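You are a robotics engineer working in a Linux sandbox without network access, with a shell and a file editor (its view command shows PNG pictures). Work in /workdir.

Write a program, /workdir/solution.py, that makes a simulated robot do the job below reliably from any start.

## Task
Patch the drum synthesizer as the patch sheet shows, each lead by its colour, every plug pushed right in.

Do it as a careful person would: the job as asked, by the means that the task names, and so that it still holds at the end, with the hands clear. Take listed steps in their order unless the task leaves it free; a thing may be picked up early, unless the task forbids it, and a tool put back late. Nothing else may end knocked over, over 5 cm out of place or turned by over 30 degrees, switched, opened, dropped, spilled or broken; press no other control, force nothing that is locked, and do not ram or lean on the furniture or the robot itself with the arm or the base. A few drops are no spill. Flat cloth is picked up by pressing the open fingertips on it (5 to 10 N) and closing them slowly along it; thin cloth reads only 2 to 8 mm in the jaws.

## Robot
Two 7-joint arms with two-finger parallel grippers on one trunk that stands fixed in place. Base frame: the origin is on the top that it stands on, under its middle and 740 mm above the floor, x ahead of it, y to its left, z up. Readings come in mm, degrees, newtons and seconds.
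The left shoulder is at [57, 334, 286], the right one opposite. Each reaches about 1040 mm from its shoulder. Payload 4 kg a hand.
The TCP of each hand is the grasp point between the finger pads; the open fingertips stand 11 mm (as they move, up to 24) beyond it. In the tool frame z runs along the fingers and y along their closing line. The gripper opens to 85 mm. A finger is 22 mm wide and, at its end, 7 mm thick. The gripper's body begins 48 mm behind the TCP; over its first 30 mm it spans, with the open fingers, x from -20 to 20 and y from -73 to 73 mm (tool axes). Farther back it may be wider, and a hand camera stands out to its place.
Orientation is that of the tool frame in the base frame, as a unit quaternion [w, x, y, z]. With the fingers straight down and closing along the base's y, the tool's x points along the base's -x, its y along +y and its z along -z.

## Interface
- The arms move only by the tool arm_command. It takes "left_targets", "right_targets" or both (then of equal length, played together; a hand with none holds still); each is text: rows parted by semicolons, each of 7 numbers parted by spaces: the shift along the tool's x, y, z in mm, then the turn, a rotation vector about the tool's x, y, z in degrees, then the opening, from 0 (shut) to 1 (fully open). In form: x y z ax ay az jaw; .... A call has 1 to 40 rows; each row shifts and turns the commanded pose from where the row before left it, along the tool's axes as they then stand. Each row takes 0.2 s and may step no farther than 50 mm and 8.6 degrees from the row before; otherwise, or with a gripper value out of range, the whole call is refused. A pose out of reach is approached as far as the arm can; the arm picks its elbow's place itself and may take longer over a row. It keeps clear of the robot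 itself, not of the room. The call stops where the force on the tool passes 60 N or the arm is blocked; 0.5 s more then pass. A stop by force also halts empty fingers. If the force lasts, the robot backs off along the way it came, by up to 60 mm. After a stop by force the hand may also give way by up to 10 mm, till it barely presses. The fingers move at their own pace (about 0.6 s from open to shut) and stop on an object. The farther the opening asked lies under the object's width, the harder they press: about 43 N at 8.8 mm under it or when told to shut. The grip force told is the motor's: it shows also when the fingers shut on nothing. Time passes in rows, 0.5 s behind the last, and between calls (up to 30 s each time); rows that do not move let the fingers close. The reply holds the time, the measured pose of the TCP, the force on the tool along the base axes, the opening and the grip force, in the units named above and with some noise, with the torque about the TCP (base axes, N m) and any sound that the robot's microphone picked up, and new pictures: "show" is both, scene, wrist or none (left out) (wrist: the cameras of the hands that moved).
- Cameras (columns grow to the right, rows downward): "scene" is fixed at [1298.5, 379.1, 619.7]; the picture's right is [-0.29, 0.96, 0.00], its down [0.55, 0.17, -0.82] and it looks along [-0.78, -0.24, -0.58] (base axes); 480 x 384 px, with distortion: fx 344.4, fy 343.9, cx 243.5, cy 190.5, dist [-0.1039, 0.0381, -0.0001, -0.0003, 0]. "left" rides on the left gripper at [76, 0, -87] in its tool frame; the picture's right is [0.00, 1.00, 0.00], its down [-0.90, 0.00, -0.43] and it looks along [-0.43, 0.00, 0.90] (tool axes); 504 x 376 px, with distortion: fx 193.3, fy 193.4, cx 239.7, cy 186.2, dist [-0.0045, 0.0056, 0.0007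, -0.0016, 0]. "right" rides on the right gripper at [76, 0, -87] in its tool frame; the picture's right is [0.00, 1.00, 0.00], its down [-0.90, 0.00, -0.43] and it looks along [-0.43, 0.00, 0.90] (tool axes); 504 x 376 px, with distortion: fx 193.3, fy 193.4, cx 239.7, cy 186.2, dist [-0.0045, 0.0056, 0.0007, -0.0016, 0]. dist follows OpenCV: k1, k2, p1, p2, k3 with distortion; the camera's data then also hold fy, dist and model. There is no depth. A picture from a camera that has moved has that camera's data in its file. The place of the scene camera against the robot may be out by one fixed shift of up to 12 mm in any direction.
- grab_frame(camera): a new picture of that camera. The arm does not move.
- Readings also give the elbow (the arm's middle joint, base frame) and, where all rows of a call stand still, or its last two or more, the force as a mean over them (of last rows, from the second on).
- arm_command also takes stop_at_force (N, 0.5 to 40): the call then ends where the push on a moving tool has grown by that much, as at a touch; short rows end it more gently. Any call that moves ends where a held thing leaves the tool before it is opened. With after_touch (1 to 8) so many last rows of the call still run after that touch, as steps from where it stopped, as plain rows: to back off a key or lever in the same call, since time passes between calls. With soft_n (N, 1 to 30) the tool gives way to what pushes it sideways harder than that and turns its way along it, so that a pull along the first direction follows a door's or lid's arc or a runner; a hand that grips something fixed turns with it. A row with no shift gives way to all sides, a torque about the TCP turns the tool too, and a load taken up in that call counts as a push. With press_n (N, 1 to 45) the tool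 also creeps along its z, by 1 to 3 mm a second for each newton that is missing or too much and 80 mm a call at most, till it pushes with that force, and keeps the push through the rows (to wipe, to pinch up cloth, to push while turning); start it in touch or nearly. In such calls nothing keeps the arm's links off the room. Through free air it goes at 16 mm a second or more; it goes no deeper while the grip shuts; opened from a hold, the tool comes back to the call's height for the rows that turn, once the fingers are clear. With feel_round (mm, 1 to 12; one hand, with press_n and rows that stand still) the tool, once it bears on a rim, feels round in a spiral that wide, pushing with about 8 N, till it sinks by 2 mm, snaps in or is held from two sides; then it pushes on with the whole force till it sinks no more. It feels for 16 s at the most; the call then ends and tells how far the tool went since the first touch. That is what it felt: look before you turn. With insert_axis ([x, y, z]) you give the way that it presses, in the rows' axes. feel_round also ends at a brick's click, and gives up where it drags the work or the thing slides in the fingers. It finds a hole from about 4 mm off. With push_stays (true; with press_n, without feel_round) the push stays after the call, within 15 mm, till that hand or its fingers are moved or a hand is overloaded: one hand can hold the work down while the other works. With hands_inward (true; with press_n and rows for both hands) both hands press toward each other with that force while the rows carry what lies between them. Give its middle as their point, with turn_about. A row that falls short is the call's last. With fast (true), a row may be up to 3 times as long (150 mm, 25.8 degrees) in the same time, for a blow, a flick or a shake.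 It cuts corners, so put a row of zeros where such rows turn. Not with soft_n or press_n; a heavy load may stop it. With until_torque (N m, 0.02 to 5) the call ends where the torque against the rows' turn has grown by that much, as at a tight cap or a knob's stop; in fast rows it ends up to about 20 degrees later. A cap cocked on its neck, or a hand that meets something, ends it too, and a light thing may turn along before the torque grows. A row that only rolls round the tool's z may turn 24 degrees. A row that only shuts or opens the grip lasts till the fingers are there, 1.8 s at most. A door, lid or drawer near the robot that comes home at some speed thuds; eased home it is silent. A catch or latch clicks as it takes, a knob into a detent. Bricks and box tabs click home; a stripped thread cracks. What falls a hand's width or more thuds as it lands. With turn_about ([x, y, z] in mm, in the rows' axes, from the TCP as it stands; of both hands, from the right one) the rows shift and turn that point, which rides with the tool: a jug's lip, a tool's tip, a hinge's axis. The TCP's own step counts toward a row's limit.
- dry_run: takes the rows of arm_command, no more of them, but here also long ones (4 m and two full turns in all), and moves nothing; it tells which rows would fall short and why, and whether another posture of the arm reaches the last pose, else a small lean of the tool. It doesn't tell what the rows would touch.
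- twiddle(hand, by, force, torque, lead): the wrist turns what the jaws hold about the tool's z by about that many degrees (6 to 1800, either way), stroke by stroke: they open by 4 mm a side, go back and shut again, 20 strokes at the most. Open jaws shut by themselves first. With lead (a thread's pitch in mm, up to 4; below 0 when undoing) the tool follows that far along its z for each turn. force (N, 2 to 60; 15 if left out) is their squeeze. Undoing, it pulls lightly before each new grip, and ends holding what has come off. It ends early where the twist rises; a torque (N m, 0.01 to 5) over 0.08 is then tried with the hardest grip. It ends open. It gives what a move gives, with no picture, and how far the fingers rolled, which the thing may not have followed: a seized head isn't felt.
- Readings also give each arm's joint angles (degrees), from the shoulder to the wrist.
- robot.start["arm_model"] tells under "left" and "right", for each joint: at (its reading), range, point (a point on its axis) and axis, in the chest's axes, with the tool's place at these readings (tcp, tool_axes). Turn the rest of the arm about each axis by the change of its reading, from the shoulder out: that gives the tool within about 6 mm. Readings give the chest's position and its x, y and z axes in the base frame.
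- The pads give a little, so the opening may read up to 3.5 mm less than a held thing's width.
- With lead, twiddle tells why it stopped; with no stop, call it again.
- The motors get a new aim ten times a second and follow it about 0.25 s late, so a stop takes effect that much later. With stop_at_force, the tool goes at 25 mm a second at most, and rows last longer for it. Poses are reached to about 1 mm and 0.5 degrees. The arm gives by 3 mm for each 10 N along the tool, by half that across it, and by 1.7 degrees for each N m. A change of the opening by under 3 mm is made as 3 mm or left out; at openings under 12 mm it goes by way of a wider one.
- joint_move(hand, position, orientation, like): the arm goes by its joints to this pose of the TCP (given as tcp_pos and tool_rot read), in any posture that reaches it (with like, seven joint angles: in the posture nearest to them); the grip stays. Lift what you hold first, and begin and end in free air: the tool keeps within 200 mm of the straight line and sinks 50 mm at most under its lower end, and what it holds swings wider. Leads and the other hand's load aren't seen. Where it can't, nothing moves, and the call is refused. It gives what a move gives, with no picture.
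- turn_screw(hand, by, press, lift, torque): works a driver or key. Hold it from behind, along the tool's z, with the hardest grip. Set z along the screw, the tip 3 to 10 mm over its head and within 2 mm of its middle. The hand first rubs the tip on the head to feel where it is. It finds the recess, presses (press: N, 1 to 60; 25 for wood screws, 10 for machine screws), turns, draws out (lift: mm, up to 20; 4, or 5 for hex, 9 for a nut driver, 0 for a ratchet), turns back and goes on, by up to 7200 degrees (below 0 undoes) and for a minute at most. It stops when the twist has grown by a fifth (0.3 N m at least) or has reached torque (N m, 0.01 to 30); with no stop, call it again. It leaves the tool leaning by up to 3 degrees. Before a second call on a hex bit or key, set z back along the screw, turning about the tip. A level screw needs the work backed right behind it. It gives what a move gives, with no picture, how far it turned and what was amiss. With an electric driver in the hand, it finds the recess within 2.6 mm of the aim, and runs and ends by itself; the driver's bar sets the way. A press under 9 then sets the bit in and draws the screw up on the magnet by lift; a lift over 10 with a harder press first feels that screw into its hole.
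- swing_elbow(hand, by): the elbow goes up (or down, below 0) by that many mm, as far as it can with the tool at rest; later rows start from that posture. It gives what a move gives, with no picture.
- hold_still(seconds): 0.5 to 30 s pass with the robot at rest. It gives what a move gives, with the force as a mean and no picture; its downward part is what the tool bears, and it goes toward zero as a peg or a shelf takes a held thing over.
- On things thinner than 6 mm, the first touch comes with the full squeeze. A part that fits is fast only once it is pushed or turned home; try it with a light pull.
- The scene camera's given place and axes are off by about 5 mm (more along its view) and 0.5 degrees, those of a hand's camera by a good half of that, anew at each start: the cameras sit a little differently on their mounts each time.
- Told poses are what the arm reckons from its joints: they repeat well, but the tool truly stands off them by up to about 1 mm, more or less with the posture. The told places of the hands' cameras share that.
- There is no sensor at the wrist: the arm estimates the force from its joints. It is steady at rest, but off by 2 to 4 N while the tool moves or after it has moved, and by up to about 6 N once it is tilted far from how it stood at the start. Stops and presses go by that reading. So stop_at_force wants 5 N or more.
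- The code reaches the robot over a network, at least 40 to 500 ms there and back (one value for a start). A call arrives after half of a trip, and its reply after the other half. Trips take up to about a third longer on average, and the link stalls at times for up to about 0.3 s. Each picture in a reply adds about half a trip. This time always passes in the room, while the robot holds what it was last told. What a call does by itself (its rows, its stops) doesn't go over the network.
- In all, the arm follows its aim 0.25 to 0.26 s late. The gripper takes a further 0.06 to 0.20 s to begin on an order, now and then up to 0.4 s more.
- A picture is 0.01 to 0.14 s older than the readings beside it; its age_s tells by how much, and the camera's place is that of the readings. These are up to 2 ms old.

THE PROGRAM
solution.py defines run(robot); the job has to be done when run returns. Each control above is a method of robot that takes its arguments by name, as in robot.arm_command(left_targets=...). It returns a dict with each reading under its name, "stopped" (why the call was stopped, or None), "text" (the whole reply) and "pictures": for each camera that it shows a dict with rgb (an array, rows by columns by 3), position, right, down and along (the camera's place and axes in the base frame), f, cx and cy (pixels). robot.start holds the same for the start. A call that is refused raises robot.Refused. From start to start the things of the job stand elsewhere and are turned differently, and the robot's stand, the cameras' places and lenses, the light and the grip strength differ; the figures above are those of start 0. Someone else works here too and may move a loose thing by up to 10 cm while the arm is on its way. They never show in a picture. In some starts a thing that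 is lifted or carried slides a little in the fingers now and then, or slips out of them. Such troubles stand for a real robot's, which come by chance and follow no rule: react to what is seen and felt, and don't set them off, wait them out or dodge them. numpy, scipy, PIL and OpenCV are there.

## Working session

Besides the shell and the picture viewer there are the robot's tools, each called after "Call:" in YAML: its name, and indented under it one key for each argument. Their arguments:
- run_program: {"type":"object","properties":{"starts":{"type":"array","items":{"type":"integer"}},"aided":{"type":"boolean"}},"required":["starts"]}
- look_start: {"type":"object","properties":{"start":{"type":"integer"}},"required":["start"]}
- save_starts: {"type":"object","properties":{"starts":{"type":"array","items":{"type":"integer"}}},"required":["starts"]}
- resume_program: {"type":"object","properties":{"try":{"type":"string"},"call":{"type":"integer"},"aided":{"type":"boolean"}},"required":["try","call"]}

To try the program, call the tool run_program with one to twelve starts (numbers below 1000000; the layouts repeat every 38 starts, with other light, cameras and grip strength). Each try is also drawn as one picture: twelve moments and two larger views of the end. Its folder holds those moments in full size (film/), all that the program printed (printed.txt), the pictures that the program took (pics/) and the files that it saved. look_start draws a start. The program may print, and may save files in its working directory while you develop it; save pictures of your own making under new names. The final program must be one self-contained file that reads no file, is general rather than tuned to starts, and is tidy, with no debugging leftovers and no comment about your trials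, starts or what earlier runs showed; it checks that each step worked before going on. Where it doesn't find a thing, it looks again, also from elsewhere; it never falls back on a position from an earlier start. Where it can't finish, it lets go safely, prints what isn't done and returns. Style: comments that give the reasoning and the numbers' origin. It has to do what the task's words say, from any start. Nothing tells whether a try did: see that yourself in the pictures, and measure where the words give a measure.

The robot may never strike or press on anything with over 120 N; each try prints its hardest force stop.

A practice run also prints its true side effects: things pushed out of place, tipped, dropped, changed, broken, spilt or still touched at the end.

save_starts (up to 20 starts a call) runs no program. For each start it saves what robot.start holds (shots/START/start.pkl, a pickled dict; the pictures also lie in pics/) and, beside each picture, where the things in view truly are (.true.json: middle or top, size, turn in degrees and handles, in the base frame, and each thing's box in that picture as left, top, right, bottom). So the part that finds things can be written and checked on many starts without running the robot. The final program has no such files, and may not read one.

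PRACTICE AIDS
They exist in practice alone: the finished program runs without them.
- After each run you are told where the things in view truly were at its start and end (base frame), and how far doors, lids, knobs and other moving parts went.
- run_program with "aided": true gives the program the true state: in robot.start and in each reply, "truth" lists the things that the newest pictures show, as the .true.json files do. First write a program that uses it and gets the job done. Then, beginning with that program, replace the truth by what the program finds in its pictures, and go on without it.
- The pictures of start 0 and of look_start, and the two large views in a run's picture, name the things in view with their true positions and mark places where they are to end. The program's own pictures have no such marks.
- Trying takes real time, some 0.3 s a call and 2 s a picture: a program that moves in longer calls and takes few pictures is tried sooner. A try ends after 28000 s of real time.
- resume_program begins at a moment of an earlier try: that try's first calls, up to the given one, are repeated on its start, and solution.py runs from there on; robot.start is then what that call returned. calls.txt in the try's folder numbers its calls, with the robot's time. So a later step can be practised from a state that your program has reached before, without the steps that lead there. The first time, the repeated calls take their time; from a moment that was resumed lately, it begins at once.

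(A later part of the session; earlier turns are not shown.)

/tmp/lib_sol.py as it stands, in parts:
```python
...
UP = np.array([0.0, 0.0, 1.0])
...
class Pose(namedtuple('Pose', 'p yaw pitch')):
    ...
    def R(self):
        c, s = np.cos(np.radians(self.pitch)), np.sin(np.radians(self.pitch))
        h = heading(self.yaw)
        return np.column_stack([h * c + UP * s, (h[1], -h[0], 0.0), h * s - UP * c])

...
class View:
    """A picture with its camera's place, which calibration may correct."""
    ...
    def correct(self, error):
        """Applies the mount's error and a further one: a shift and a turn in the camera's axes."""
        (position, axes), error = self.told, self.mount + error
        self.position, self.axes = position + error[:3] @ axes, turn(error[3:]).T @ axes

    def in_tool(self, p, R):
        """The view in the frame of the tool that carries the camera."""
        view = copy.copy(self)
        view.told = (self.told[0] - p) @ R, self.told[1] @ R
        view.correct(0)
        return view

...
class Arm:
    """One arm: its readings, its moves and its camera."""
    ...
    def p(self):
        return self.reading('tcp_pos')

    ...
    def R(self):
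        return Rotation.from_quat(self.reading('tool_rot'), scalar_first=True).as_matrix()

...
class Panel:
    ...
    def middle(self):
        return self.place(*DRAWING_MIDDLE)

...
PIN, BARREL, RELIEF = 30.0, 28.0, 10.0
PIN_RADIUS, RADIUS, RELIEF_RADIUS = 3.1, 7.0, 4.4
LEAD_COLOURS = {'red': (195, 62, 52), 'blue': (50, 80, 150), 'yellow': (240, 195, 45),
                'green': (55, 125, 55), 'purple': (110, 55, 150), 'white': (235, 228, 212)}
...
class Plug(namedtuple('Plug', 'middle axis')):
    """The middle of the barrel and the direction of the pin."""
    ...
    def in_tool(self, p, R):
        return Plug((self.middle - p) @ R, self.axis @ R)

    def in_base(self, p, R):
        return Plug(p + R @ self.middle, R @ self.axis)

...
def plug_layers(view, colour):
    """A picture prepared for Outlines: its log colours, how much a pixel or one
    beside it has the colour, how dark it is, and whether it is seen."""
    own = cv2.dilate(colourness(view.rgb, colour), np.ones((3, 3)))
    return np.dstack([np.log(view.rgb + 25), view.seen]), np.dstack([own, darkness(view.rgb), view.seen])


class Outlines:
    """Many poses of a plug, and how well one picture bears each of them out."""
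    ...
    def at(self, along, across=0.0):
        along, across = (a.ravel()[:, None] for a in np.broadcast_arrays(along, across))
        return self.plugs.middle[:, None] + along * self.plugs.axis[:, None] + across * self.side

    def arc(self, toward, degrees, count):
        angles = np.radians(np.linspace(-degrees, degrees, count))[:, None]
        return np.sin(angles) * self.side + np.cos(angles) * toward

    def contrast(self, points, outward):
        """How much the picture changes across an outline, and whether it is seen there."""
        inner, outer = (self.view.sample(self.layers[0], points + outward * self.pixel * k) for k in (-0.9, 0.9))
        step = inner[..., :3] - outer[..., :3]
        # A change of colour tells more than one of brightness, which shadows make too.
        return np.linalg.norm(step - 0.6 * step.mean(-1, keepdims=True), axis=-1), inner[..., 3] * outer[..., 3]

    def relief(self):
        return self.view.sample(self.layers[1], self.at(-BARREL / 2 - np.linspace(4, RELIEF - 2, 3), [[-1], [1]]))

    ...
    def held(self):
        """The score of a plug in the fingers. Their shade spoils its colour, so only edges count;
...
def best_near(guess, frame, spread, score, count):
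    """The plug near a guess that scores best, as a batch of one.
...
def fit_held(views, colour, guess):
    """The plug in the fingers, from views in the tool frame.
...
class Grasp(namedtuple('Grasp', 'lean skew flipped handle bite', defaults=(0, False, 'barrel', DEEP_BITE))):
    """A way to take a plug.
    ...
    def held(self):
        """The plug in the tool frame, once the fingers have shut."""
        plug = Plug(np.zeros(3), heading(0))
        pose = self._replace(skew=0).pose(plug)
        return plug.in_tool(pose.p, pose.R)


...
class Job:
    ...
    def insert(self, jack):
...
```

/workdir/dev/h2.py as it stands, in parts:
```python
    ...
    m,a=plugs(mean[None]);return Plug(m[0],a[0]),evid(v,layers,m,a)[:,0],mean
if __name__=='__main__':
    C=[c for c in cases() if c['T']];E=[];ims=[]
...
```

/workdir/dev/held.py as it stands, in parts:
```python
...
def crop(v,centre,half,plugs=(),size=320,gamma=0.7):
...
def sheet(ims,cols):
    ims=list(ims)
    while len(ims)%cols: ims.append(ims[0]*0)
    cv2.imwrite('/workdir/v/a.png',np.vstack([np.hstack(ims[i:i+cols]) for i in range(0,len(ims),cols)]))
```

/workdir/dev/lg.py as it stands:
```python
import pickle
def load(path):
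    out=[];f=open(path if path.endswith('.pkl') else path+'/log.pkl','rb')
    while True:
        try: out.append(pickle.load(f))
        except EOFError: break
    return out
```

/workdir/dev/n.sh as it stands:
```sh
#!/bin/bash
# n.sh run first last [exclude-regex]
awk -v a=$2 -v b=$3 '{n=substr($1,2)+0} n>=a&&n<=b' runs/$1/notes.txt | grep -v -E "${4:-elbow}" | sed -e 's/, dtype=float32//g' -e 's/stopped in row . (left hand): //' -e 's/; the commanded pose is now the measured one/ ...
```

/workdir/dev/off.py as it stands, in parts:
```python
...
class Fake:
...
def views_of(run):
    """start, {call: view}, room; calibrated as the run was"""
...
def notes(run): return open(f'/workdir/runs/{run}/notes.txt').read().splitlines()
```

```bash
cd /workdir; for x in "0 698 730" "14 666 690" "25 563 590" "4 617 645" "7 526 550" "10 1095 1112"; do set -- $x; echo "== $1"; dev/n.sh 022_start$1 $2 $3 'elbow|follow|step' 150 | cut -d' ' -f1,3- | head -14; done
```

```text
== 0
#698 carry (0, 1) 110.00 190.00 0 [99]
#701 held white [-0.6 -0.6 -1.3] [ 1.1 -0.6 -3.1] -3.30
#704 held white [-0.5 -0.6 -1.4] [ 1. -0.5 -3.1] -2.95
#708 entry (0, 1) -48.95 [ 0.3 1.8 -9.5] [-0.5 -0.6 0.1] [-1.4 -1. 2.3] 13.70 it sank and bears again, or is held from
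#709 entry (0, 1) -48.95 [ -0.1 4.6 -11.1] [-0.2 -1. 1.5] [ 0.9 -2.1 0.1] 14.00 it sank and bears again, or is held from
#713 carry (0, 1) 80.00 190.00 0 [130]
#715 held white [-1.7 -0.3 0.6] [ 0. 0.7 -1.3] -3.29
#718 held white [-1. -0.1 -1. ] [-0.4 0.3 -1.7] -1.27
#722 entry (0, 1) -47.27 [ 1.8 2.9 -11.3] [-0.9 -0.8 -0.1] [ 0.7 -1.6 -0.4] 14.00 it sank and bears again, or is held from
#723 entry (0, 1) -47.27 [ 3.1 2.7 -17.5] [-0.4 -0.1 -0.8] [ 0.3 -1. 1.8] 13.70 it sank and bears again, or is held from
#728 stop F [530.1 90.9 124.3] 52.82 -0.15 [ 0.1 -1.1 0.8] to [529. 90.8 106.5]
#730 press 10.80 7.60 -0.50 7.60 [1.6 0.1] [-3.8 6.5 43. ] heard: snap
== 14
#666 carry (0, 1) 125.00 190.00 0 [79]
#669 held white [ 0. -0.6 -0.6] [ 6.2 -0.4 -6.2] -10.92
#672 held white [-0.3 -0.6 -0.2] [ 6.6 0.3 -6.7] -12.36
#676 entry (0, 1) -49.36 [-1.2 -3.5 -8.2] [-3.3 -0.7 -2.4] [-0.5 1.1 6.2] 14.10 
#677 entry (0, 1) -49.36 [ -3.5 -5.5 -15.4] [-6.4 -1. -4.8] [ 2.4 -1.2 3.4] 14.10 
#683 nothing there -7.30 0.00
#689 nothing there -6.80 0.00
#690 TROUBLE white the plug is not in its jack
== 25
#563 carry (0, 1) 125.00 190.00 0 [83]
#566 held white [-0.7 -0.4 -0.1] [ 0.7 -0.6 -1.4] -2.42
#569 held white [-0.8 -0.5 -0.2] [ 0.8 -0.7 -1.7] -2.81
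#573 entry (0, 1) -44.81 [ -1.5 4.8 -11.9] [ 2.5 -0.2 -1.1] [-2.7 -2.3 2.4] 13.90 it sank and bears again, or is held from
#574 entry (0, 1) -44.81 [ -2.3 5.9 -13. ] [ 2.1 -0.8 -0.1] [-2.1 -2.5 1.9] 13.90 it sank and bears again, or is held from
#577 carry (0, 1) 95.00 190.00 0 [113]
#579 held white [-3.2 -0.7 -1.9] [-3.6 -0.9 -1.5] 0.77
#582 held white [-3.1 -0.7 -2. ] [-3.2 -0.7 -1.9] 0.18
#586 entry (0, 1) -41.82 [ -0.1 0.4 -17. ] [-0.3 -1. -0.1] [-1.5 -1.3 0.7] 13.90 it sank and bears again, or is held from
== 4
#617 carry (0, 1) 110.00 190.00 0 [96]
#620 held white [1.3 1.9 0.4] [1.1 5.6 0.4] 0.14
#623 held white [1.3 1.8 0.4] [1.4 5.5 0. ] -0.48
#627 entry (0, 1) -46.48 [ 1. -4.4 -5.6] [-0.8 -2.1 0.7] [-1.7 -2.2 -5.8] 14.00 it sank and bears again, or is held from
#630 carry (0, 1) 80.00 190.00 0 [126]
#632 held white [1.3 0.8 0.1] [ 5.1 3.3 -4.5] -7.67
#635 held white [1.4 0.8 0.2] [ 4.9 3.3 -4.1] -7.31
#639 entry (0, 1) -53.31 [ 4.1 1.9 -17.3] [ 1.4 0.6 -1.7] [-0.9 -0.6 -1.8] 13.50 it sank and bears again, or is held from
#644 stop F [520.6 80. 124.1] 51.44 0.10 [ 0.3 -0.6 -2. ] to [519.9 80.1 106.5]
== 7
#526 carry (0, 1) 125.00 190.00 0 [83]
#528 held white [-1.4 0.8 1.3] [-6.1 5.8 5.2] 7.97
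#531 held white [-1.3 0.8 1.4] [-6.2 5.8 5.3] 8.12
#535 entry (0, 1) -37.88 [-0. -4. -2.2] [-1.1 -0.7 -0.2] [ 2.3 -0.7 10.9] 14.00 
#538 carry (0, 1) 95.00 190.00 0 [113]
#540 held white [-4.4 -0.7 -0.3] [-4.8 1.6 0. ] 0.72
#543 held white [-4.8 -0.7 0.1] [-4.7 1.5 -0.1] -0.26
#547 entry (0, 1) -46.26 [ 1.7 0.9 -14.7] [-1.2 -1.7 -1.6] [-1.7 1.7 2.4] 14.00 it sank and bears again, or is held from
== 10
#1096 carry (0, 1) 110.00 190.00 0 [95]
#1098 held white [-1.6 0.6 -0.1] [-4.8 1.3 1.4] 4.50
#1101 held white [-1.8 0.6 0.5] [-5.2 1.5 2. ] 4.86
#1105 entry (0, 1) -22.14 [ 1.6 0.4 -11.4] [-0.6 -1.4 -0.3] [ 3.5 -1.2 -3.1] 14.10 it sank and bears again, or is held from
#1106 entry (0, 1) -22.14 [ 1.5 -1. -17.3] [ 2.8 -4.9 2.5] [ 1.9 -0.2 -1.1] 13.70 it sank and bears again, or is held from
#1111 stop F [539.5 106. 123.6] 84.90 -0.39 [1.6 0.9 2.6] to [538.8 105.7 106.5]
```

```bash
cd /workdir; cat dev/held.py dev/h3.py; python - <<'E'
import sys;sys.path.insert(0,'dev')
from lg import load
L=load('/workdir/runs/022_start0')
for t in L[704][2]['truth']:
    if 'plug' in t['name'] or 'white' in t['name']: print({k:v for k,v in t.items()})
E
```

```text
exec(open('/workdir/dev/off.py').read())
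def cases(path='/tmp/held.pkl'):
    out=[]
    for c in pickle.load(open(path,'rb')):
        vs=[]
        for d in c['views']:
            v=View.__new__(View);v.__dict__=d;v.rgb=v.rgb.astype(np.float32);v.seen=v.seen.astype(np.float32);vs.append(v)
        c['views']=vs;c['guess']=Plug(*c['guess']);c['plug']=Plug(*c['plug']);c['panel']=Panel(c['panel']['origin'],c['panel']['yaw']);out.append(c)
    return out
def crop(v,centre,half,plugs=(),size=320,gamma=0.7):
    c=v.project(centre).round();x0,y0=c-half
    im=cv2.getRectSubPix((255*np.clip(v.rgb/255,0,1)**gamma).astype(np.uint8),(2*half+1,2*half+1),tuple(map(float,c)))[:,:,::-1]
    im=cv2.resize(im,(size,size),interpolation=cv2.INTER_CUBIC);s=size/(2*half+1)
    for p,col in zip(plugs,((0,255,255),(255,0,255))):
        side=unit(np.cross(p.axis,p.middle-v.position))
        for a,r in ((44,0),(40,3.1),(28,3.1),(16,3.1),(14,7),(0,7),(-14,7)):
            for sg in (-1,1): cv2.circle(im,tuple(((v.project(p.middle+p.axis*a+side*r*sg)-(x0,y0)+0.5)*s).round().astype(int)),1,col,-1)
    return im
def sheet(ims,cols):
    ims=list(ims)
    while len(ims)%cols: ims.append(ims[0]*0)
    cv2.imwrite('/workdir/v/a.png',np.vstack([np.hstack(ims[i:i+cols]) for i in range(0,len(ims),cols)]))
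exec(open('/workdir/dev/held.py').read())
import time
C=[c for c in cases() if c['T']];E=[];ims=[];t0=time.time()
for c in C:
    v=c['views'][0];g=c['guess'].in_tool(c['p'],c['R'])
    p=fit_held([v.in_tool(c['p'],c['R'])],c['colour'],g).in_base(c['p'],c['R']);v.correct(0)
    T=np.array(c['T']['centre']);s=unit(T-v.position);y=c['frame'][1];n=np.cross(s,y)
    err=p.middle+p.axis*10-T;ge=c['guess'].middle+c['guess'].axis*10-T
    Tc=p.middle+p.axis*10-s*(err@s);r=unit(p.tip-v.position);b=r@(Tc-v.position);d=b+np.sqrt(max(34**2-((Tc-v.position)@(Tc-v.position)-b*b),0));tip=v.position+r*d
    tl=np.degrees(np.arccos(-unit(tip-Tc)[2]))
    E.append([err@s,err@y,err@n,ge@s,(p.tip-tip)@c['frame'][2],(c['guess'].tip-tip)@c['frame'][2]])
    if abs(E[-1][4])>1.5 or abs(E[-1][5])>4: print(c['run'][9:],c['call'],c['colour'],np.array(E[-1]),'tilt %.0f %.0f %d'%(np.degrees(np.arccos(-p.axis[2])),tl,c['T']['tilt']));ims.append(crop(v,p.middle+p.axis*10,45,[p],240))
E=np.array(E);print(len(E),np.median(E,0),1.48*np.median(np.abs(E-np.median(E,0)),0),np.abs(E).max(0),(time.time()-t0)/len(E))
sheet(ims[:18],6)
{'name': 'synth lead plug', 'centre': [536.0, 164.0, 65.0], 'size': [14.0, 14.0, 68.0], 'yaw': -177.0, 'tilt': 0, 'foot_top_z': [31.0, 99.0]}
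{'name': 'synth lead plug', 'centre': [497.0, 123.0, 65.0], 'size': [14.0, 14.0, 68.0], 'yaw': -129.0, 'tilt': 0, 'foot_top_z': [31.0, 99.0]}
{'name': 'synth lead plug', 'centre': [574.0, 204.0, 65.0], 'size': [14.0, 14.0, 68.0], 'yaw': -78.0, 'tilt': 0, 'foot_top_z': [31.0, 99.0]}
{'name': 'synth lead plug', 'centre': [603.0, 100.0, 65.0], 'size': [14.0, 14.0, 68.0], 'yaw': -73.0, 'tilt': 0, 'foot_top_z': [31.0, 99.0]}
{'name': 'synth lead plug', 'centre': [613.0, 245.0, 65.0], 'size': [14.0, 14.0, 68.0], 'yaw': -85.0, 'tilt': 0, 'foot_top_z': [31.0, 99.0]}
{'name': 'synth lead plug', 'centre': [569.0, 132.0, 65.0], 'size': [14.0, 14.0, 68.0], 'yaw': -54.0, 'tilt': 0, 'foot_top_z': [31.0, 99.0]}
{'name': 'synth lead plug', 'centre': [646.0, 213.0, 65.0], 'size': [14.0, 14.0, 68.0], 'yaw': -108.0, 'tilt': 0, 'foot_top_z': [31.0, 99.0]}
{'name': 'synth lead plug', 'centre': [608.0, 173.0, 65.0], 'size': [14.0, 14.0, 68.0], 'yaw': -37.0, 'tilt': 0, 'foot_top_z': [31.0, 99.0]}
{'name': 'synth lead plug', 'centre': [674.0, 110.0, 65.0], 'size': [14.0, 14.0, 68.0], 'yaw': -166.0, 'tilt': 0, 'foot_top_z': [31.0, 99.0]}
{'name': 'synth lead plug', 'centre': [530.0, 87.0, 133.0], 'size': [14.0, 14.0, 68.0], 'yaw': 144.0, 'tilt': 2, 'foot_top_z': [99.0, 168.0]}
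```

```bash
cd /workdir; du -sh runs/022_start0/log.pkl; df -h /workdir /tmp | tail -2; cat > dev/mkheld.py <<'E'
exec(open('/workdir/dev/off.py').read())
import re
out=[]
for run in sys.argv[2:]:
    st,B,room=views_of(run);g=None;prev=None
    for l in notes(run):
        w=l.split()
        if len(w)<3 or not l.startswith('#'): continue
        n=int(w[0][1:])
        if w[2]=='plan': g=eval(l[l.index('Grasp'):]);k=0
        if w[2]=='grip': g=g._replace(bite=float(w[5]))
        if w[2]=='carry': vs=[];jack=eval(w[3]+w[4]);k+=1
        if w[2]=='entry' and out and out[-1]['run']==run: out[-1]['entry'].append(l)
        if w[2]=='held':
            v=B[n];h=Arm(Fake(st),'left',v.rd)
            T=[t for t in (v.truth or []) if 'plug' in t['name'] and np.linalg.norm(np.array(t['centre'])-h.to_base if 0 else np.array(t['centre'])-h.p-h.R@np.array([0,0,25.]))<32]
            d=dict(name=v.name,lens={k_:x for k_,x in v.lens.items() if k_!='rgb'},mount=v.mount,rgb=np.clip(v.rgb,0,400).astype(np.float16),told=v.told,seen=v.seen.astype(np.uint8))
            vs.append(dict(view=d,p=h.p,R=h.R,T=T[0] if T else None,call=n))
            if len(vs)==2: out.append(dict(run=run,colour=w[3],grasp=tuple(g),jack=jack,k=k,vs=vs,entry=[]))
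pickle.dump(out,open(sys.argv[1],'wb'));print(len(out))
E
python dev/mkheld.py /tmp/held22.pkl $(ls runs | grep ^022); ls -la /tmp/held22.pkl
cat > dev/h4.py <<'E'
exec(open('/workdir/dev/held.py').read())
def hcases(path='/tmp/held22.pkl'):
    for c in pickle.load(open(path,'rb')):
        for s in c['vs']:
            v=View.__new__(View);v.__dict__=dict(s['view']);v.rgb=v.rgb.astype(np.float32);v.seen=v.seen.astype(np.float32);v.correct(0);s['v']=v
        c['grasp']=Grasp(*c['grasp']);c['views']=[s['v'].in_tool(s['p'],s['R']) for s in c['vs']]
        yield c
if __name__=='__main__':
  ims=[];E=[]
  for c in hcases():
    g=c['grasp'].held();p=fit_held(c['views'],c['colour'],g);s=c['vs'][1]
    if not s['T']: continue
    T=(np.array(s['T']['centre'])-s['p'])@s['R'];pb=p.in_base(s['p'],s['R'])
    e=p.middle+10*p.axis-T;tl=np.degrees(np.arccos(-pb.axis[2]))
    f=np.array([g.axis,[0,1,0],np.cross(g.axis,[0,1,0])])
    E.append([*(f@e),tl-s['T']['tilt']])
    if np.abs(f@e).max()>2.2 or abs(tl-s['T']['tilt'])>3.5 or (c['colour']=='white' and c['jack']==(0,1)):
        print(c['run'][9:],s['call'],c['colour'],c['jack'],c['k'],'lean',c['grasp'].lean,c['grasp'].skew,'err',f@e,'nominal err',f@(g.middle+10*g.axis-T),'tilt fit %.0f true %d'%(tl,s['T']['tilt']),[x.split('[')[1].split(']')[0].split()[-1] for x in c['entry']])
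        im=crop(c['views'][1],g.middle+g.axis*15,45,[p],236);cv2.putText(im,'%s:%d'%(c['run'][9:],s['call']),(5,18),0,0.55,(0,255,255),2);ims.append(im)
  E=np.array(E);print(len(E),np.median(E,0),1.48*np.median(np.abs(E-np.median(E,0)),0));sheet(ims[:32],8)
E
python dev/h4.py
```

```text
43M	runs/022_start0/log.pkl
/dev/vda        252G  3.5G   78G   5% /
/dev/vda        252G  3.5G   78G   5% /
136
-rw-r--r-- 1 agent agent 361132011 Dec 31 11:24 /tmp/held22.pkl
0 704 white (0, 1) 1 lean 44 0 err [-2.1 -0.2 -3.4] nominal err [-0.7  0.4 -2.2] tilt fit 0 true 2 ['-9.5', '-11.1']
0 718 white (0, 1) 2 lean 44 0 err [-1.5 -0.2 -2.7] nominal err [-0.1 -0.2 -2.5] tilt fit 2 true 2 ['-11.3', '-17.5']
1 259 yellow (3, 0) 2 lean 48 0 err [-1.  -0.5  0.1] nominal err [-0.   0.1  0.5] tilt fit 0 true 4 ['-16.7']
1 496 white (2, 3) 1 lean 63 0 err [-1.  -0.1 -2.2] nominal err [ 1.6 -0.2 -1. ] tilt fit 1 true 0 ['-16.8']
1 572 white (0, 1) 1 lean 48 0 err [-0.8 -1.3 -2.6] nominal err [ 0.2 -1.5 -1.1] tilt fit 0 true 1 ['-17.4']
10 126 green (2, 1) 1 lean 53 0 err [1.1 0.2 3.2] nominal err [ 0.2  0.  -1.3] tilt fit 1 true 1 ['-20.5']
10 254 yellow (3, 0) 1 lean 44 0 err [-0.4 -0.2  1.3] nominal err [0.3 0.1 0. ] tilt fit 1 true 5 ['-19.5']
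10 1101 white (0, 1) 1 lean 63 10 err [-2.7 -0.4 -3.8] nominal err [-2.2 -1.2 -6.4] tilt fit 2 true 2 ['-11.4', '-17.3']
14 503 red (0, 0) 1 lean 58 -20 err [-1.  -0.5 -2.7] nominal err [-3.  -0.3 -1.5] tilt fit 1 true 1 ['-20.2']
14 672 white (0, 1) 1 lean 53 0 err [-0.1 -0.3 -2.8] nominal err [ 0.5  0.1 -0.7] tilt fit 2 true 9 ['-8.2', '-15.4']
14 781 white (0, 1) 1 lean 63 -28 err [-2.  -0.2 -3.2] nominal err [-4.8  0.4 -2.8] tilt fit 8 true 9 ['-16.3']
19 129 green (2, 1) 1 lean 53 0 err [ 1.  -0.1 -0.5] nominal err [ 1.1  0.1 -0. ] tilt fit 2 true 11 ['-32.4']
19 141 green (2, 1) 2 lean 53 0 err [  9.   -2.  -10.3] nominal err [ 8.2 -0.2 -9.7] tilt fit 3 true 55 ['-35.9']
19 153 green (2, 1) 3 lean 53 0 err [ 11.   -0.  -10.5] nominal err [ 11.6   0.2 -12. ] tilt fit 3 true 59 ['-36.7']
19 165 green (2, 1) 4 lean 53 0 err [ 15.   -0.5 -10.1] nominal err [ 15.    0.2 -12. ] tilt fit 8 true 81 ['-34.4']
19 694 red (0, 0) 1 lean 48 0 err [ 1.4 -0.2  4.5] nominal err [ 0.8 -0.1 -0.1] tilt fit 1 true 2 ['-19.5']
19 807 white (0, 1) 1 lean 53 0 err [-0.8 -0.4 -1.4] nominal err [ 0.7  0.1 -1.3] tilt fit 1 true 1 ['-18.']
25 569 white (0, 1) 1 lean 48 0 err [-1.3  0.  -2.1] nominal err [-0.6  0.6 -2. ] tilt fit 0 true 1 ['-11.9', '-13.']
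25 582 white (0, 1) 2 lean 48 0 err [-1.4 -0.3 -1.1] nominal err [ 2.2  0.4 -2.1] tilt fit 1 true 3 ['-17.']
28 445 red (0, 0) 1 lean 44 0 err [0.5 0.2 3. ] nominal err [ 0.5  0.1 -0.3] tilt fit 0 true 3 ['-18.2']
31 962 white (0, 1) 1 lean 58 0 err [-0.6  0.5 -1.6] nominal err [ 1.4  0.5 -0.9] tilt fit 0 true 1 ['-17.1']
4 45 blue (1, 2) 1 lean 58 20 err [-0.4 -0.3 -2.8] nominal err [-1.5 -0.4 -2.7] tilt fit 0 true 2 ['-23.9']
4 83 blue (2, 0) 1 lean 63 0 err [-1.4  1.3 -2.9] nominal err [-1.8  1.1 -3.5] tilt fit 0 true 2 ['-18.']
4 581 white (2, 3) 1 lean 63 0 err [ 0.3 -0.8  0. ] nominal err [ 2.  -0.9  0.5] tilt fit 5 true 9 ['-18.1']
4 623 white (0, 1) 1 lean 44 20 err [-1.3 -1.5 -3. ] nominal err [-2.5 -4.1 -2.3] tilt fit 5 true 9 ['-5.6']
4 635 white (0, 1) 2 lean 44 20 err [-1.4 -0.4 -2.1] nominal err [-2.4 -1.8 -0.1] tilt fit 4 true 5 ['-17.3']
7 531 white (0, 1) 1 lean 44 20 err [-1.8 -0.2 -4.3] nominal err [-1.6 -2.1 -7.6] tilt fit 7 true 7 ['-2.2']
7 543 white (0, 1) 2 lean 44 20 err [-0.8 -0.7 -1.4] nominal err [ 2.6 -0.5 -4.7] tilt fit 3 true 4 ['-14.7']
110 [-0.5 -0.2 -0.3 -0.4] [0.7 0.6 1.3 0.9]
```

View /workdir/v/a.png

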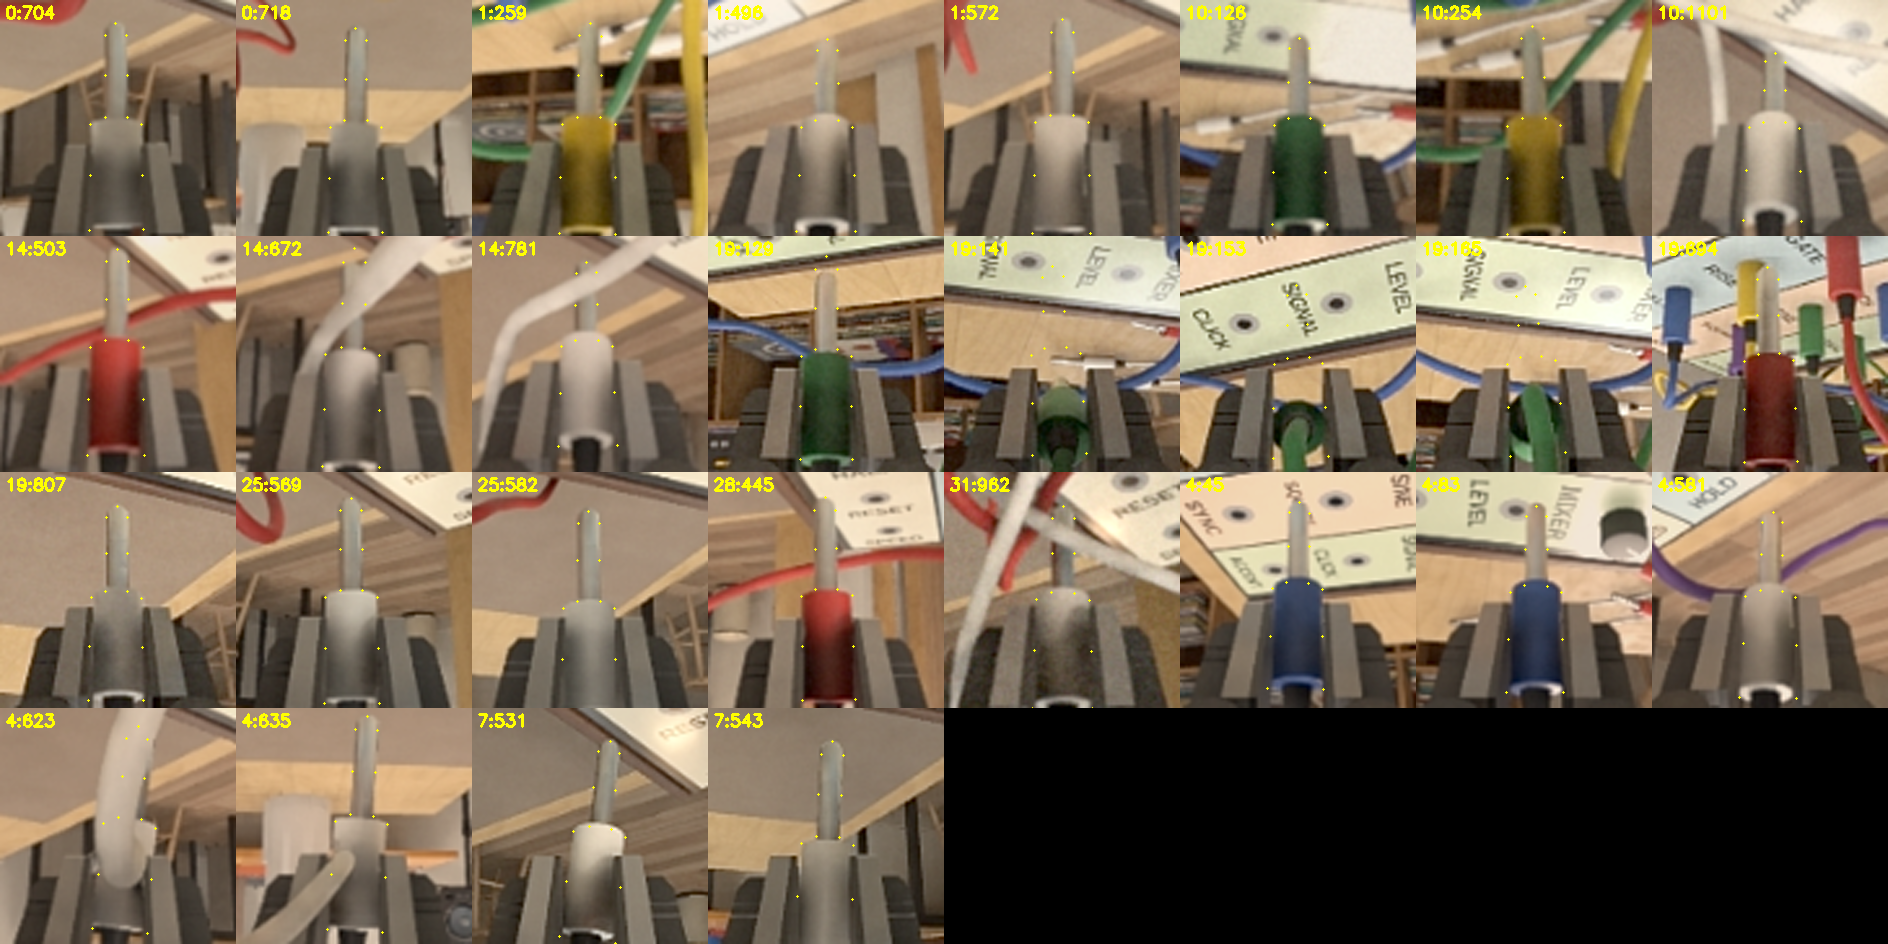

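```bash
cd /workdir; cat > dev/h5.py <<'E'
__name__='x'
exec(open('/workdir/dev/h4.py').read())
import os
def reference(c):
    s=c['vs'][1];g=c['grasp'].held();T=(np.array(s['T']['centre'])-s['p'])@s['R'];up=UP@s['R']
    layers=[plug_layers(v,c['colour']) for v in c['views']]
    def score(pl,o):
        tilt=np.degrees(np.arccos(np.clip(-pl.axis@up,-1,1)))
        return Outlines(c['views'][1],layers[1],pl).held()+0.5*Outlines(c['views'][0],layers[0],pl).held()-0.15*np.sum((pl.middle+10*pl.axis-T)**2,1)/0.8-0.15*(tilt-s['T']['tilt'])**2
    y=np.array([0,1.,0]);b=best_near(Plug(T-10*g.axis,g.axis),np.array([g.axis,y,np.cross(g.axis,y)]),(1,1,2,3,10),score,4000)
    return Plug(b.middle[0],b.axis[0])
def refs():
    C=[c for c in hcases() if c['vs'][1]['T'] and c['vs'][1]['T']['tilt']<30]
    if not os.path.exists('/tmp/ref22.pkl'): pickle.dump([tuple(reference(c)) for c in C],open('/tmp/ref22.pkl','wb'))
    for c,r in zip(C,pickle.load(open('/tmp/ref22.pkl','rb'))): c['ref']=Plug(*r)
    return C
def errs(c,p):
    r=c['ref'];y=np.array([0,1.,0]);n=np.cross(r.axis,y);d=p.tip-r.tip
    return np.array([d@r.axis,d@y,d@n,np.degrees(np.arcsin(p.axis@n))])
def report(name,E):
    E=np.array(E);print(name,'median',np.median(E,0),'sd',1.48*np.median(np.abs(E-np.median(E,0)),0),'n>2.5,4:',(np.abs(E[:,2])>2.5).sum(),(np.abs(E[:,2])>4).sum(),'of',len(E))
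E
cat > /tmp/t.py <<'E'
exec(open('/workdir/dev/h5.py').read())
C=refs();A=[];B=[]
for c in C:
    g=c['grasp'].held();p=fit_held(c['views'],c['colour'],g);a,b=errs(c,g),errs(c,p);A.append(a);B.append(b)
    if max(abs(a[2]),abs(b[2]))>3: print(c['run'][9:],c['vs'][1]['call'],c['colour'],c['jack'],c['k'],c['grasp'][:2],'%.1f'%c['grasp'].bite,'nom',a,'fit',b,[x.split('[')[1].split(']')[0].split()[-1] for x in c['entry']])
report('nominal',A);report('fit',B)
for col in LEAD_COLOURS:
    k=[i for i,c in enumerate(C) if c['colour']==col]
    if k: report(col+' nom',[A[i] for i in k]);report(col+' fit',[B[i] for i in k])
E
python /tmp/t.py
```

```text
10 126 green (2, 1) 1 (53, 0) 6.6 nom [-0.  -0.2 -3.6 -3.5] fit [ 1.3  0.1  1.8 -1.9] ['-20.5']
10 254 yellow (3, 0) 1 (44, 0) 9.6 nom [0.2 1.  1.8 3. ] fit [-0.7  0.2  4.3  5.2] ['-19.5']
10 1101 white (0, 1) 1 (63, 10) 9.1 nom [-2.3 -1.7 -8.1 -3. ] fit [-2.6 -0.2 -2.6  1.9] ['-11.4', '-17.3']
14 503 red (0, 0) 1 (58, -20) 8.9 nom [-3.5 -0.6  4.5 10.7] fit [-0.7 -0.5 -2.5  0.3] ['-20.2']
14 672 white (0, 1) 1 (53, 0) 8.7 nom [ 0.7 -0.2  0.6  2.1] fit [ -0.3   0.1  -8.8 -10.2] ['-8.2', '-15.4']
14 781 white (0, 1) 1 (63, -28) 8.8 nom [-4.5  0.8 -2.   1.4] fit [-1.6 -0.2 -3.4 -0.5] ['-16.3']
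19 129 green (2, 1) 1 (53, 0) 6.1 nom [1.2 0.2 0.4 0.7] fit [  0.3   0.2  -8.  -12.6] ['-32.4']
28 45 blue (1, 2) 1 (53, 20) 6.5 nom [-3.3 -1.9 -4.1 -3.2] fit [-1.3 -0.2 -2.6 -1.4] ['-18.9']
28 515 white (2, 3) 1 (63, 0) 6.8 nom [ 0.2 -0.7  3.2  5.7] fit [-0.7 -0.6 -0.4  1. ] ['-19.']
4 635 white (0, 1) 2 (44, 20) 7.0 nom [-2.4 -3.5  6.2 10.9] fit [-0.3 -0.2  0.1  3.5] ['-17.3']
7 531 white (0, 1) 1 (44, 20) 9.4 nom [ -2.3  -5.8 -10.5  -5. ] fit [-1.7 -0.  -2.4  3.1] ['-2.2']
7 543 white (0, 1) 2 (44, 20) 9.4 nom [ 3.2 -1.6 -3.4  2.1] fit [-0.3 -0.2 -0.3  1.9] ['-14.7']
nominal median [0.2 0.  0.2 1. ] sd [1.  0.7 1.3 2. ] n>2.5,4: 11 5 of 107
fit median [-0.2 -0.  -0.3  0.2] sd [0.5 0.1 0.9 0.9] n>2.5,4: 8 3 of 107
red nom median [ 0.6 -0.  -0.3 -0.2] sd [0.7 0.7 1.5 1.4] n>2.5,4: 1 1 of 20
red fit median [ 0.4  0.   0.3 -0.3] sd [0.5 0.1 0.6 0.7] n>2.5,4: 1 0 of 20
blue nom median [-0.9  0.3  0.5  1.7] sd [1.6 0.8 1.1 2. ] n>2.5,4: 2 1 of 20
blue fit median [-0.4 -0.  -0.4  0.3] sd [0.3 0.1 0.9 0.8] n>2.5,4: 1 0 of 20
yellow nom median [ 0.2 -0.2  0.   0.5] sd [0.8 0.8 1.4 1.6] n>2.5,4: 1 0 of 21
yellow fit median [-0.2 -0.  -0.3  0.3] sd [0.3 0.1 0.6 1.1] n>2.5,4: 2 1 of 21
green nom median [ 0.2 -0.1 -0.4  1. ] sd [1.  0.6 1.1 0.8] n>2.5,4: 1 0 of 21
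green fit median [ 0.1  0.   0.2 -0.1] sd [0.4 0.1 0.6 0.7] n>2.5,4: 1 1 of 21
white nom median [ 0.7 -0.2  0.6  2.3] sd [1.  0.7 0.8 1.3] n>2.5,4: 6 3 of 25
white fit median [-0.6 -0.1 -0.9  1. ] sd [0.4 0.2 0.8 1.3] n>2.5,4: 3 1 of 25
```

```bash
cd /workdir; cat > /tmp/t.py <<'E'
exec(open('/workdir/dev/h5.py').read())
C=list(hcases());ims=[]
for c in C:
    key=(c['run'][9:],c['vs'][1]['call'])
    if key in (('19',129),('14',672),('4',291),('10',294),('10',254),('0',704)):
        g=c['grasp'].held();p=fit_held(c['views'],c['colour'],g)
        for v in c['views']:
            im=crop(v,g.middle+g.axis*12,48,[p,g],470);cv2.putText(im,'%s:%d'%key,(5,18),0,0.55,(0,255,255),2);ims.append(im)
sheet(ims,4)
E
python /tmp/t.py
```

```text
(no output)
```

View /workdir/v/a.png

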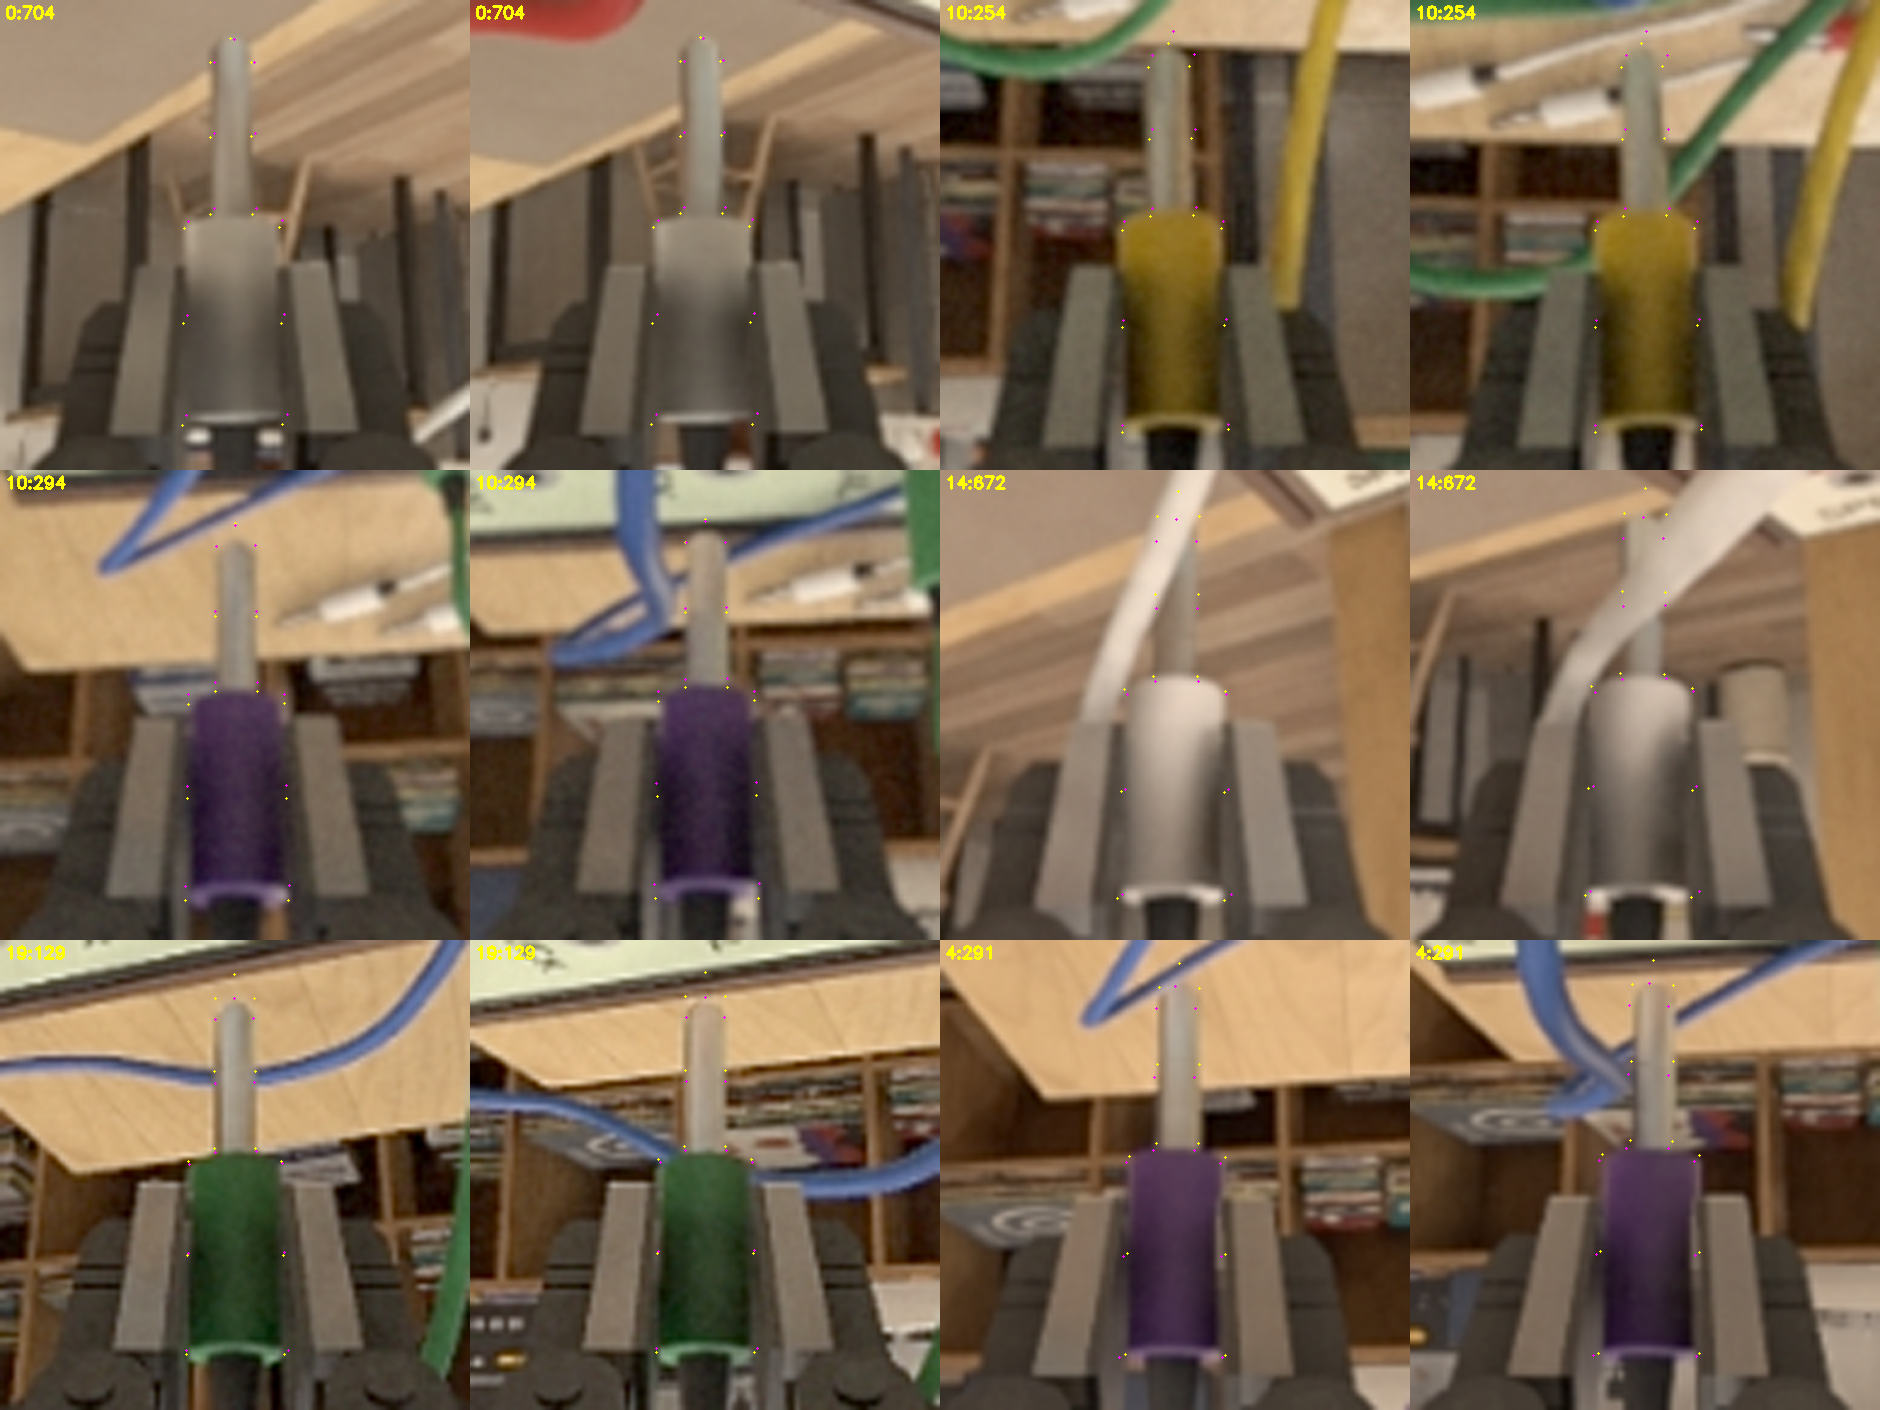

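```bash
cd /workdir; cat > /tmp/t.py <<'E'
exec(open('/workdir/dev/h5.py').read())
C=refs()
for c in C: c['layers']=[plug_layers(v,c['colour']) for v in c['views']]
def feats(o,sat,arc,npts):
    def edge(points,outward):
        step,_=o.contrast(points,outward);return np.mean(step/(step+sat),1)
    half,tip=BARREL/2,o.arc(o.ahead,arc,npts)
    score=o.relief()[...,1].mean(1)+edge(o.at(half+PIN-PIN_RADIUS)+tip*PIN_RADIUS,tip)
    for along,degrees,radius in ((half,60,RADIUS),(-half,45,RADIUS),(-half,40,RELIEF_RADIUS)):
        score+=edge(o.at(along)+o.arc(o.near,degrees,7)*radius,o.ahead)
    for sign in (-1,1):
        score+=0.5*edge(o.at(np.linspace(2-half,half-2,9),sign*RADIUS),o.side)
        score+=edge(o.at(half+np.linspace(8,PIN-4,9),sign*PIN_RADIUS),o.side)
    return score
def fit(c,sat=0.25,arc=50,npts=7,pw=0.1,pk=(0.6,0.6,0.6,0.6,1.5)):
    g=c['grasp'].held();y=np.array([0,1.,0])
    def score(pl,o): return np.mean([feats(Outlines(v,l,pl),sat,arc,npts) for v,l in zip(c['views'],c['layers'])],0)-pw*np.sum(np.log1p(o**2*pk),1)
    b=best_near(g,np.array([g.axis,y,np.cross(g.axis,y)]),(4,1.1,2.7,2,11),score,3000);return Plug(b.middle[0],b.axis[0])
for kw in eval(sys.argv[1]):
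    E=[errs(c,fit(c,**kw)) for c in C];report(str(kw),E);print('   ',[(c['run'][9:],c['vs'][1]['call'],round(float(e[2]),1)) for c,e in zip(C,E) if abs(e[2])>2.7])
E
(python /tmp/t.py "[dict(arc=85,npts=9),dict(sat=0.12),dict(pk=(0.6,0.6,0.6,0.6,12))]" > /tmp/o1 &  python /tmp/t.py "[dict(arc=85,npts=9,sat=0.15,pk=(0.6,0.6,2,0.6,12)),dict(arc=85,npts=9,pk=(0.6,0.6,2,0.6,12)),dict(arc=70,npts=9,sat=0.15,pw=0.06,pk=(2,2,4,2,20))]" > /tmp/o2; wait); cat /tmp/o1 /tmp/o2
```

```text
{'arc': 85, 'npts': 9} median [-0.2 -0.  -0.2  0.2] sd [0.5 0.1 0.9 1. ] n>2.5,4: 9 2 of 107
    [('10', 254, 4.6), ('10', 1101, -3.1), ('14', 672, -8.1), ('14', 781, -3.6), ('19', 694, 3.0), ('28', 45, -2.7), ('4', 635, 4.0)]
{'sat': 0.12} median [-0.2 -0.  -0.3  0.2] sd [0.5 0.1 0.9 0.9] n>2.5,4: 7 2 of 107
    [('10', 254, 4.4), ('14', 209, -2.7), ('14', 672, -8.9), ('14', 781, -3.3)]
{'pk': (0.6, 0.6, 0.6, 0.6, 12)} median [-0.4 -0.  -0.3  0.4] sd [0.5 0.1 0.8 1.2] n>2.5,4: 6 3 of 107
    [('0', 522, 4.8), ('10', 254, 4.2), ('14', 781, -3.4), ('19', 694, 2.9), ('4', 635, 5.6)]bash:  7231 Killed                     python /tmp/t.py "[dict(arc=85,npts=9,sat=0.15,pk=(0.6,0.6,2,0.6,12)),dict(arc=85,npts=9,pk=(0.6,0.6,2,0.6,12)),dict(arc=70,npts=9,sat=0.15,pw=0.06,pk=(2,2,4,2,20))]" > /tmp/o2
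```

```bash
cd /workdir; python - <<'E'
import pickle,numpy as np
C=pickle.load(open('/tmp/held22.pkl','rb'))
for c in C:
    for s in c['vs']:
        d=s['view'];cx,cy=int(d['lens']['cx']),int(d['lens']['cy']);x0,y0=cx-50,cy-90
        d['rgb']=d['rgb'][y0:y0+190,x0:x0+100].copy();d['seen']=d['seen'][y0:y0+190,x0:x0+100].copy();d['lens']=dict(d['lens'],cx=d['lens']['cx']-x0,cy=d['lens']['cy']-y0)
pickle.dump(C,open('/tmp/held22.pkl','wb'))
E
(python /tmp/t.py "[dict(),dict(arc=85,npts=9,sat=0.1,pk=(0.6,0.6,0.6,0.6,6)),dict(arc=70,npts=9,sat=0.12,pw=0.06,pk=(2,2,6,2,12))]" > /tmp/o1 &  python /tmp/t.py "[dict(arc=85,npts=9,sat=0.15,pk=(0.6,0.6,2,0.6,12)),dict(arc=70,npts=9,sat=0.12,pk=(0.6,0.6,3,0.6,5)),dict(arc=70,npts=9,sat=0.15,pw=0.06,pk=(2,2,4,2,20))]" > /tmp/o2; wait); cat /tmp/o1 /tmp/o2
```

```text
{} median [-0.2 -0.  -0.3  0.1] sd [0.5 0.1 0.9 0.9] n>2.5,4: 10 3 of 107
    [('10', 254, 4.3), ('14', 672, -8.8), ('14', 781, -3.5), ('19', 129, -8.1), ('19', 302, -2.7), ('19', 694, 3.0)]
{'arc': 85, 'npts': 9, 'sat': 0.1, 'pk': (0.6, 0.6, 0.6, 0.6, 6)} median [-0.3 -0.  -0.1  0.3] sd [0.5 0.1 0.8 1.1] n>2.5,4: 8 2 of 107
    [('10', 254, 4.8), ('10', 1101, -2.9), ('14', 781, -3.5), ('28', 45, -2.7), ('4', 635, 6.0), ('7', 531, -2.7)]
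{'arc': 70, 'npts': 9, 'sat': 0.12, 'pw': 0.06, 'pk': (2, 2, 6, 2, 12)} median [-0.4 -0.  -0.3  0.5] sd [0.4 0.1 0.7 0.9] n>2.5,4: 7 2 of 107
    [('10', 254, 4.0), ('10', 1101, -3.6), ('14', 672, -9.1), ('14', 781, -3.3), ('28', 45, -2.8), ('4', 635, 5.9), ('7', 531, -3.0)]
{'arc': 85, 'npts': 9, 'sat': 0.15, 'pk': (0.6, 0.6, 2, 0.6, 12)} median [-0.4 -0.  -0.3  0.7] sd [0.5 0.1 0.8 1.1] n>2.5,4: 7 4 of 107
    [('0', 522, 4.0), ('10', 254, 4.2), ('10', 1101, -4.0), ('14', 781, -3.2), ('28', 45, -2.9), ('4', 635, 6.0), ('7', 531, -3.0)]
{'arc': 70, 'npts': 9, 'sat': 0.12, 'pk': (0.6, 0.6, 3, 0.6, 5)} median [-0.4 -0.  -0.3  0.5] sd [0.5 0.1 0.8 0.9] n>2.5,4: 7 2 of 107
    [('10', 254, 4.0), ('10', 1101, -3.6), ('14', 781, -3.3), ('28', 45, -2.7), ('28', 124, -2.8), ('4', 635, 5.8), ('7', 531, -3.0)]
{'arc': 70, 'npts': 9, 'sat': 0.15, 'pw': 0.06, 'pk': (2, 2, 4, 2, 20)} median [-0.3 -0.  -0.3  0.5] sd [0.5 0.1 0.8 1. ] n>2.5,4: 7 2 of 107
    [('10', 254, 4.0), ('10', 1101, -3.5), ('14', 781, -3.3), ('28', 45, -2.9), ('4', 635, 5.8), ('7', 531, -2.8)]
```

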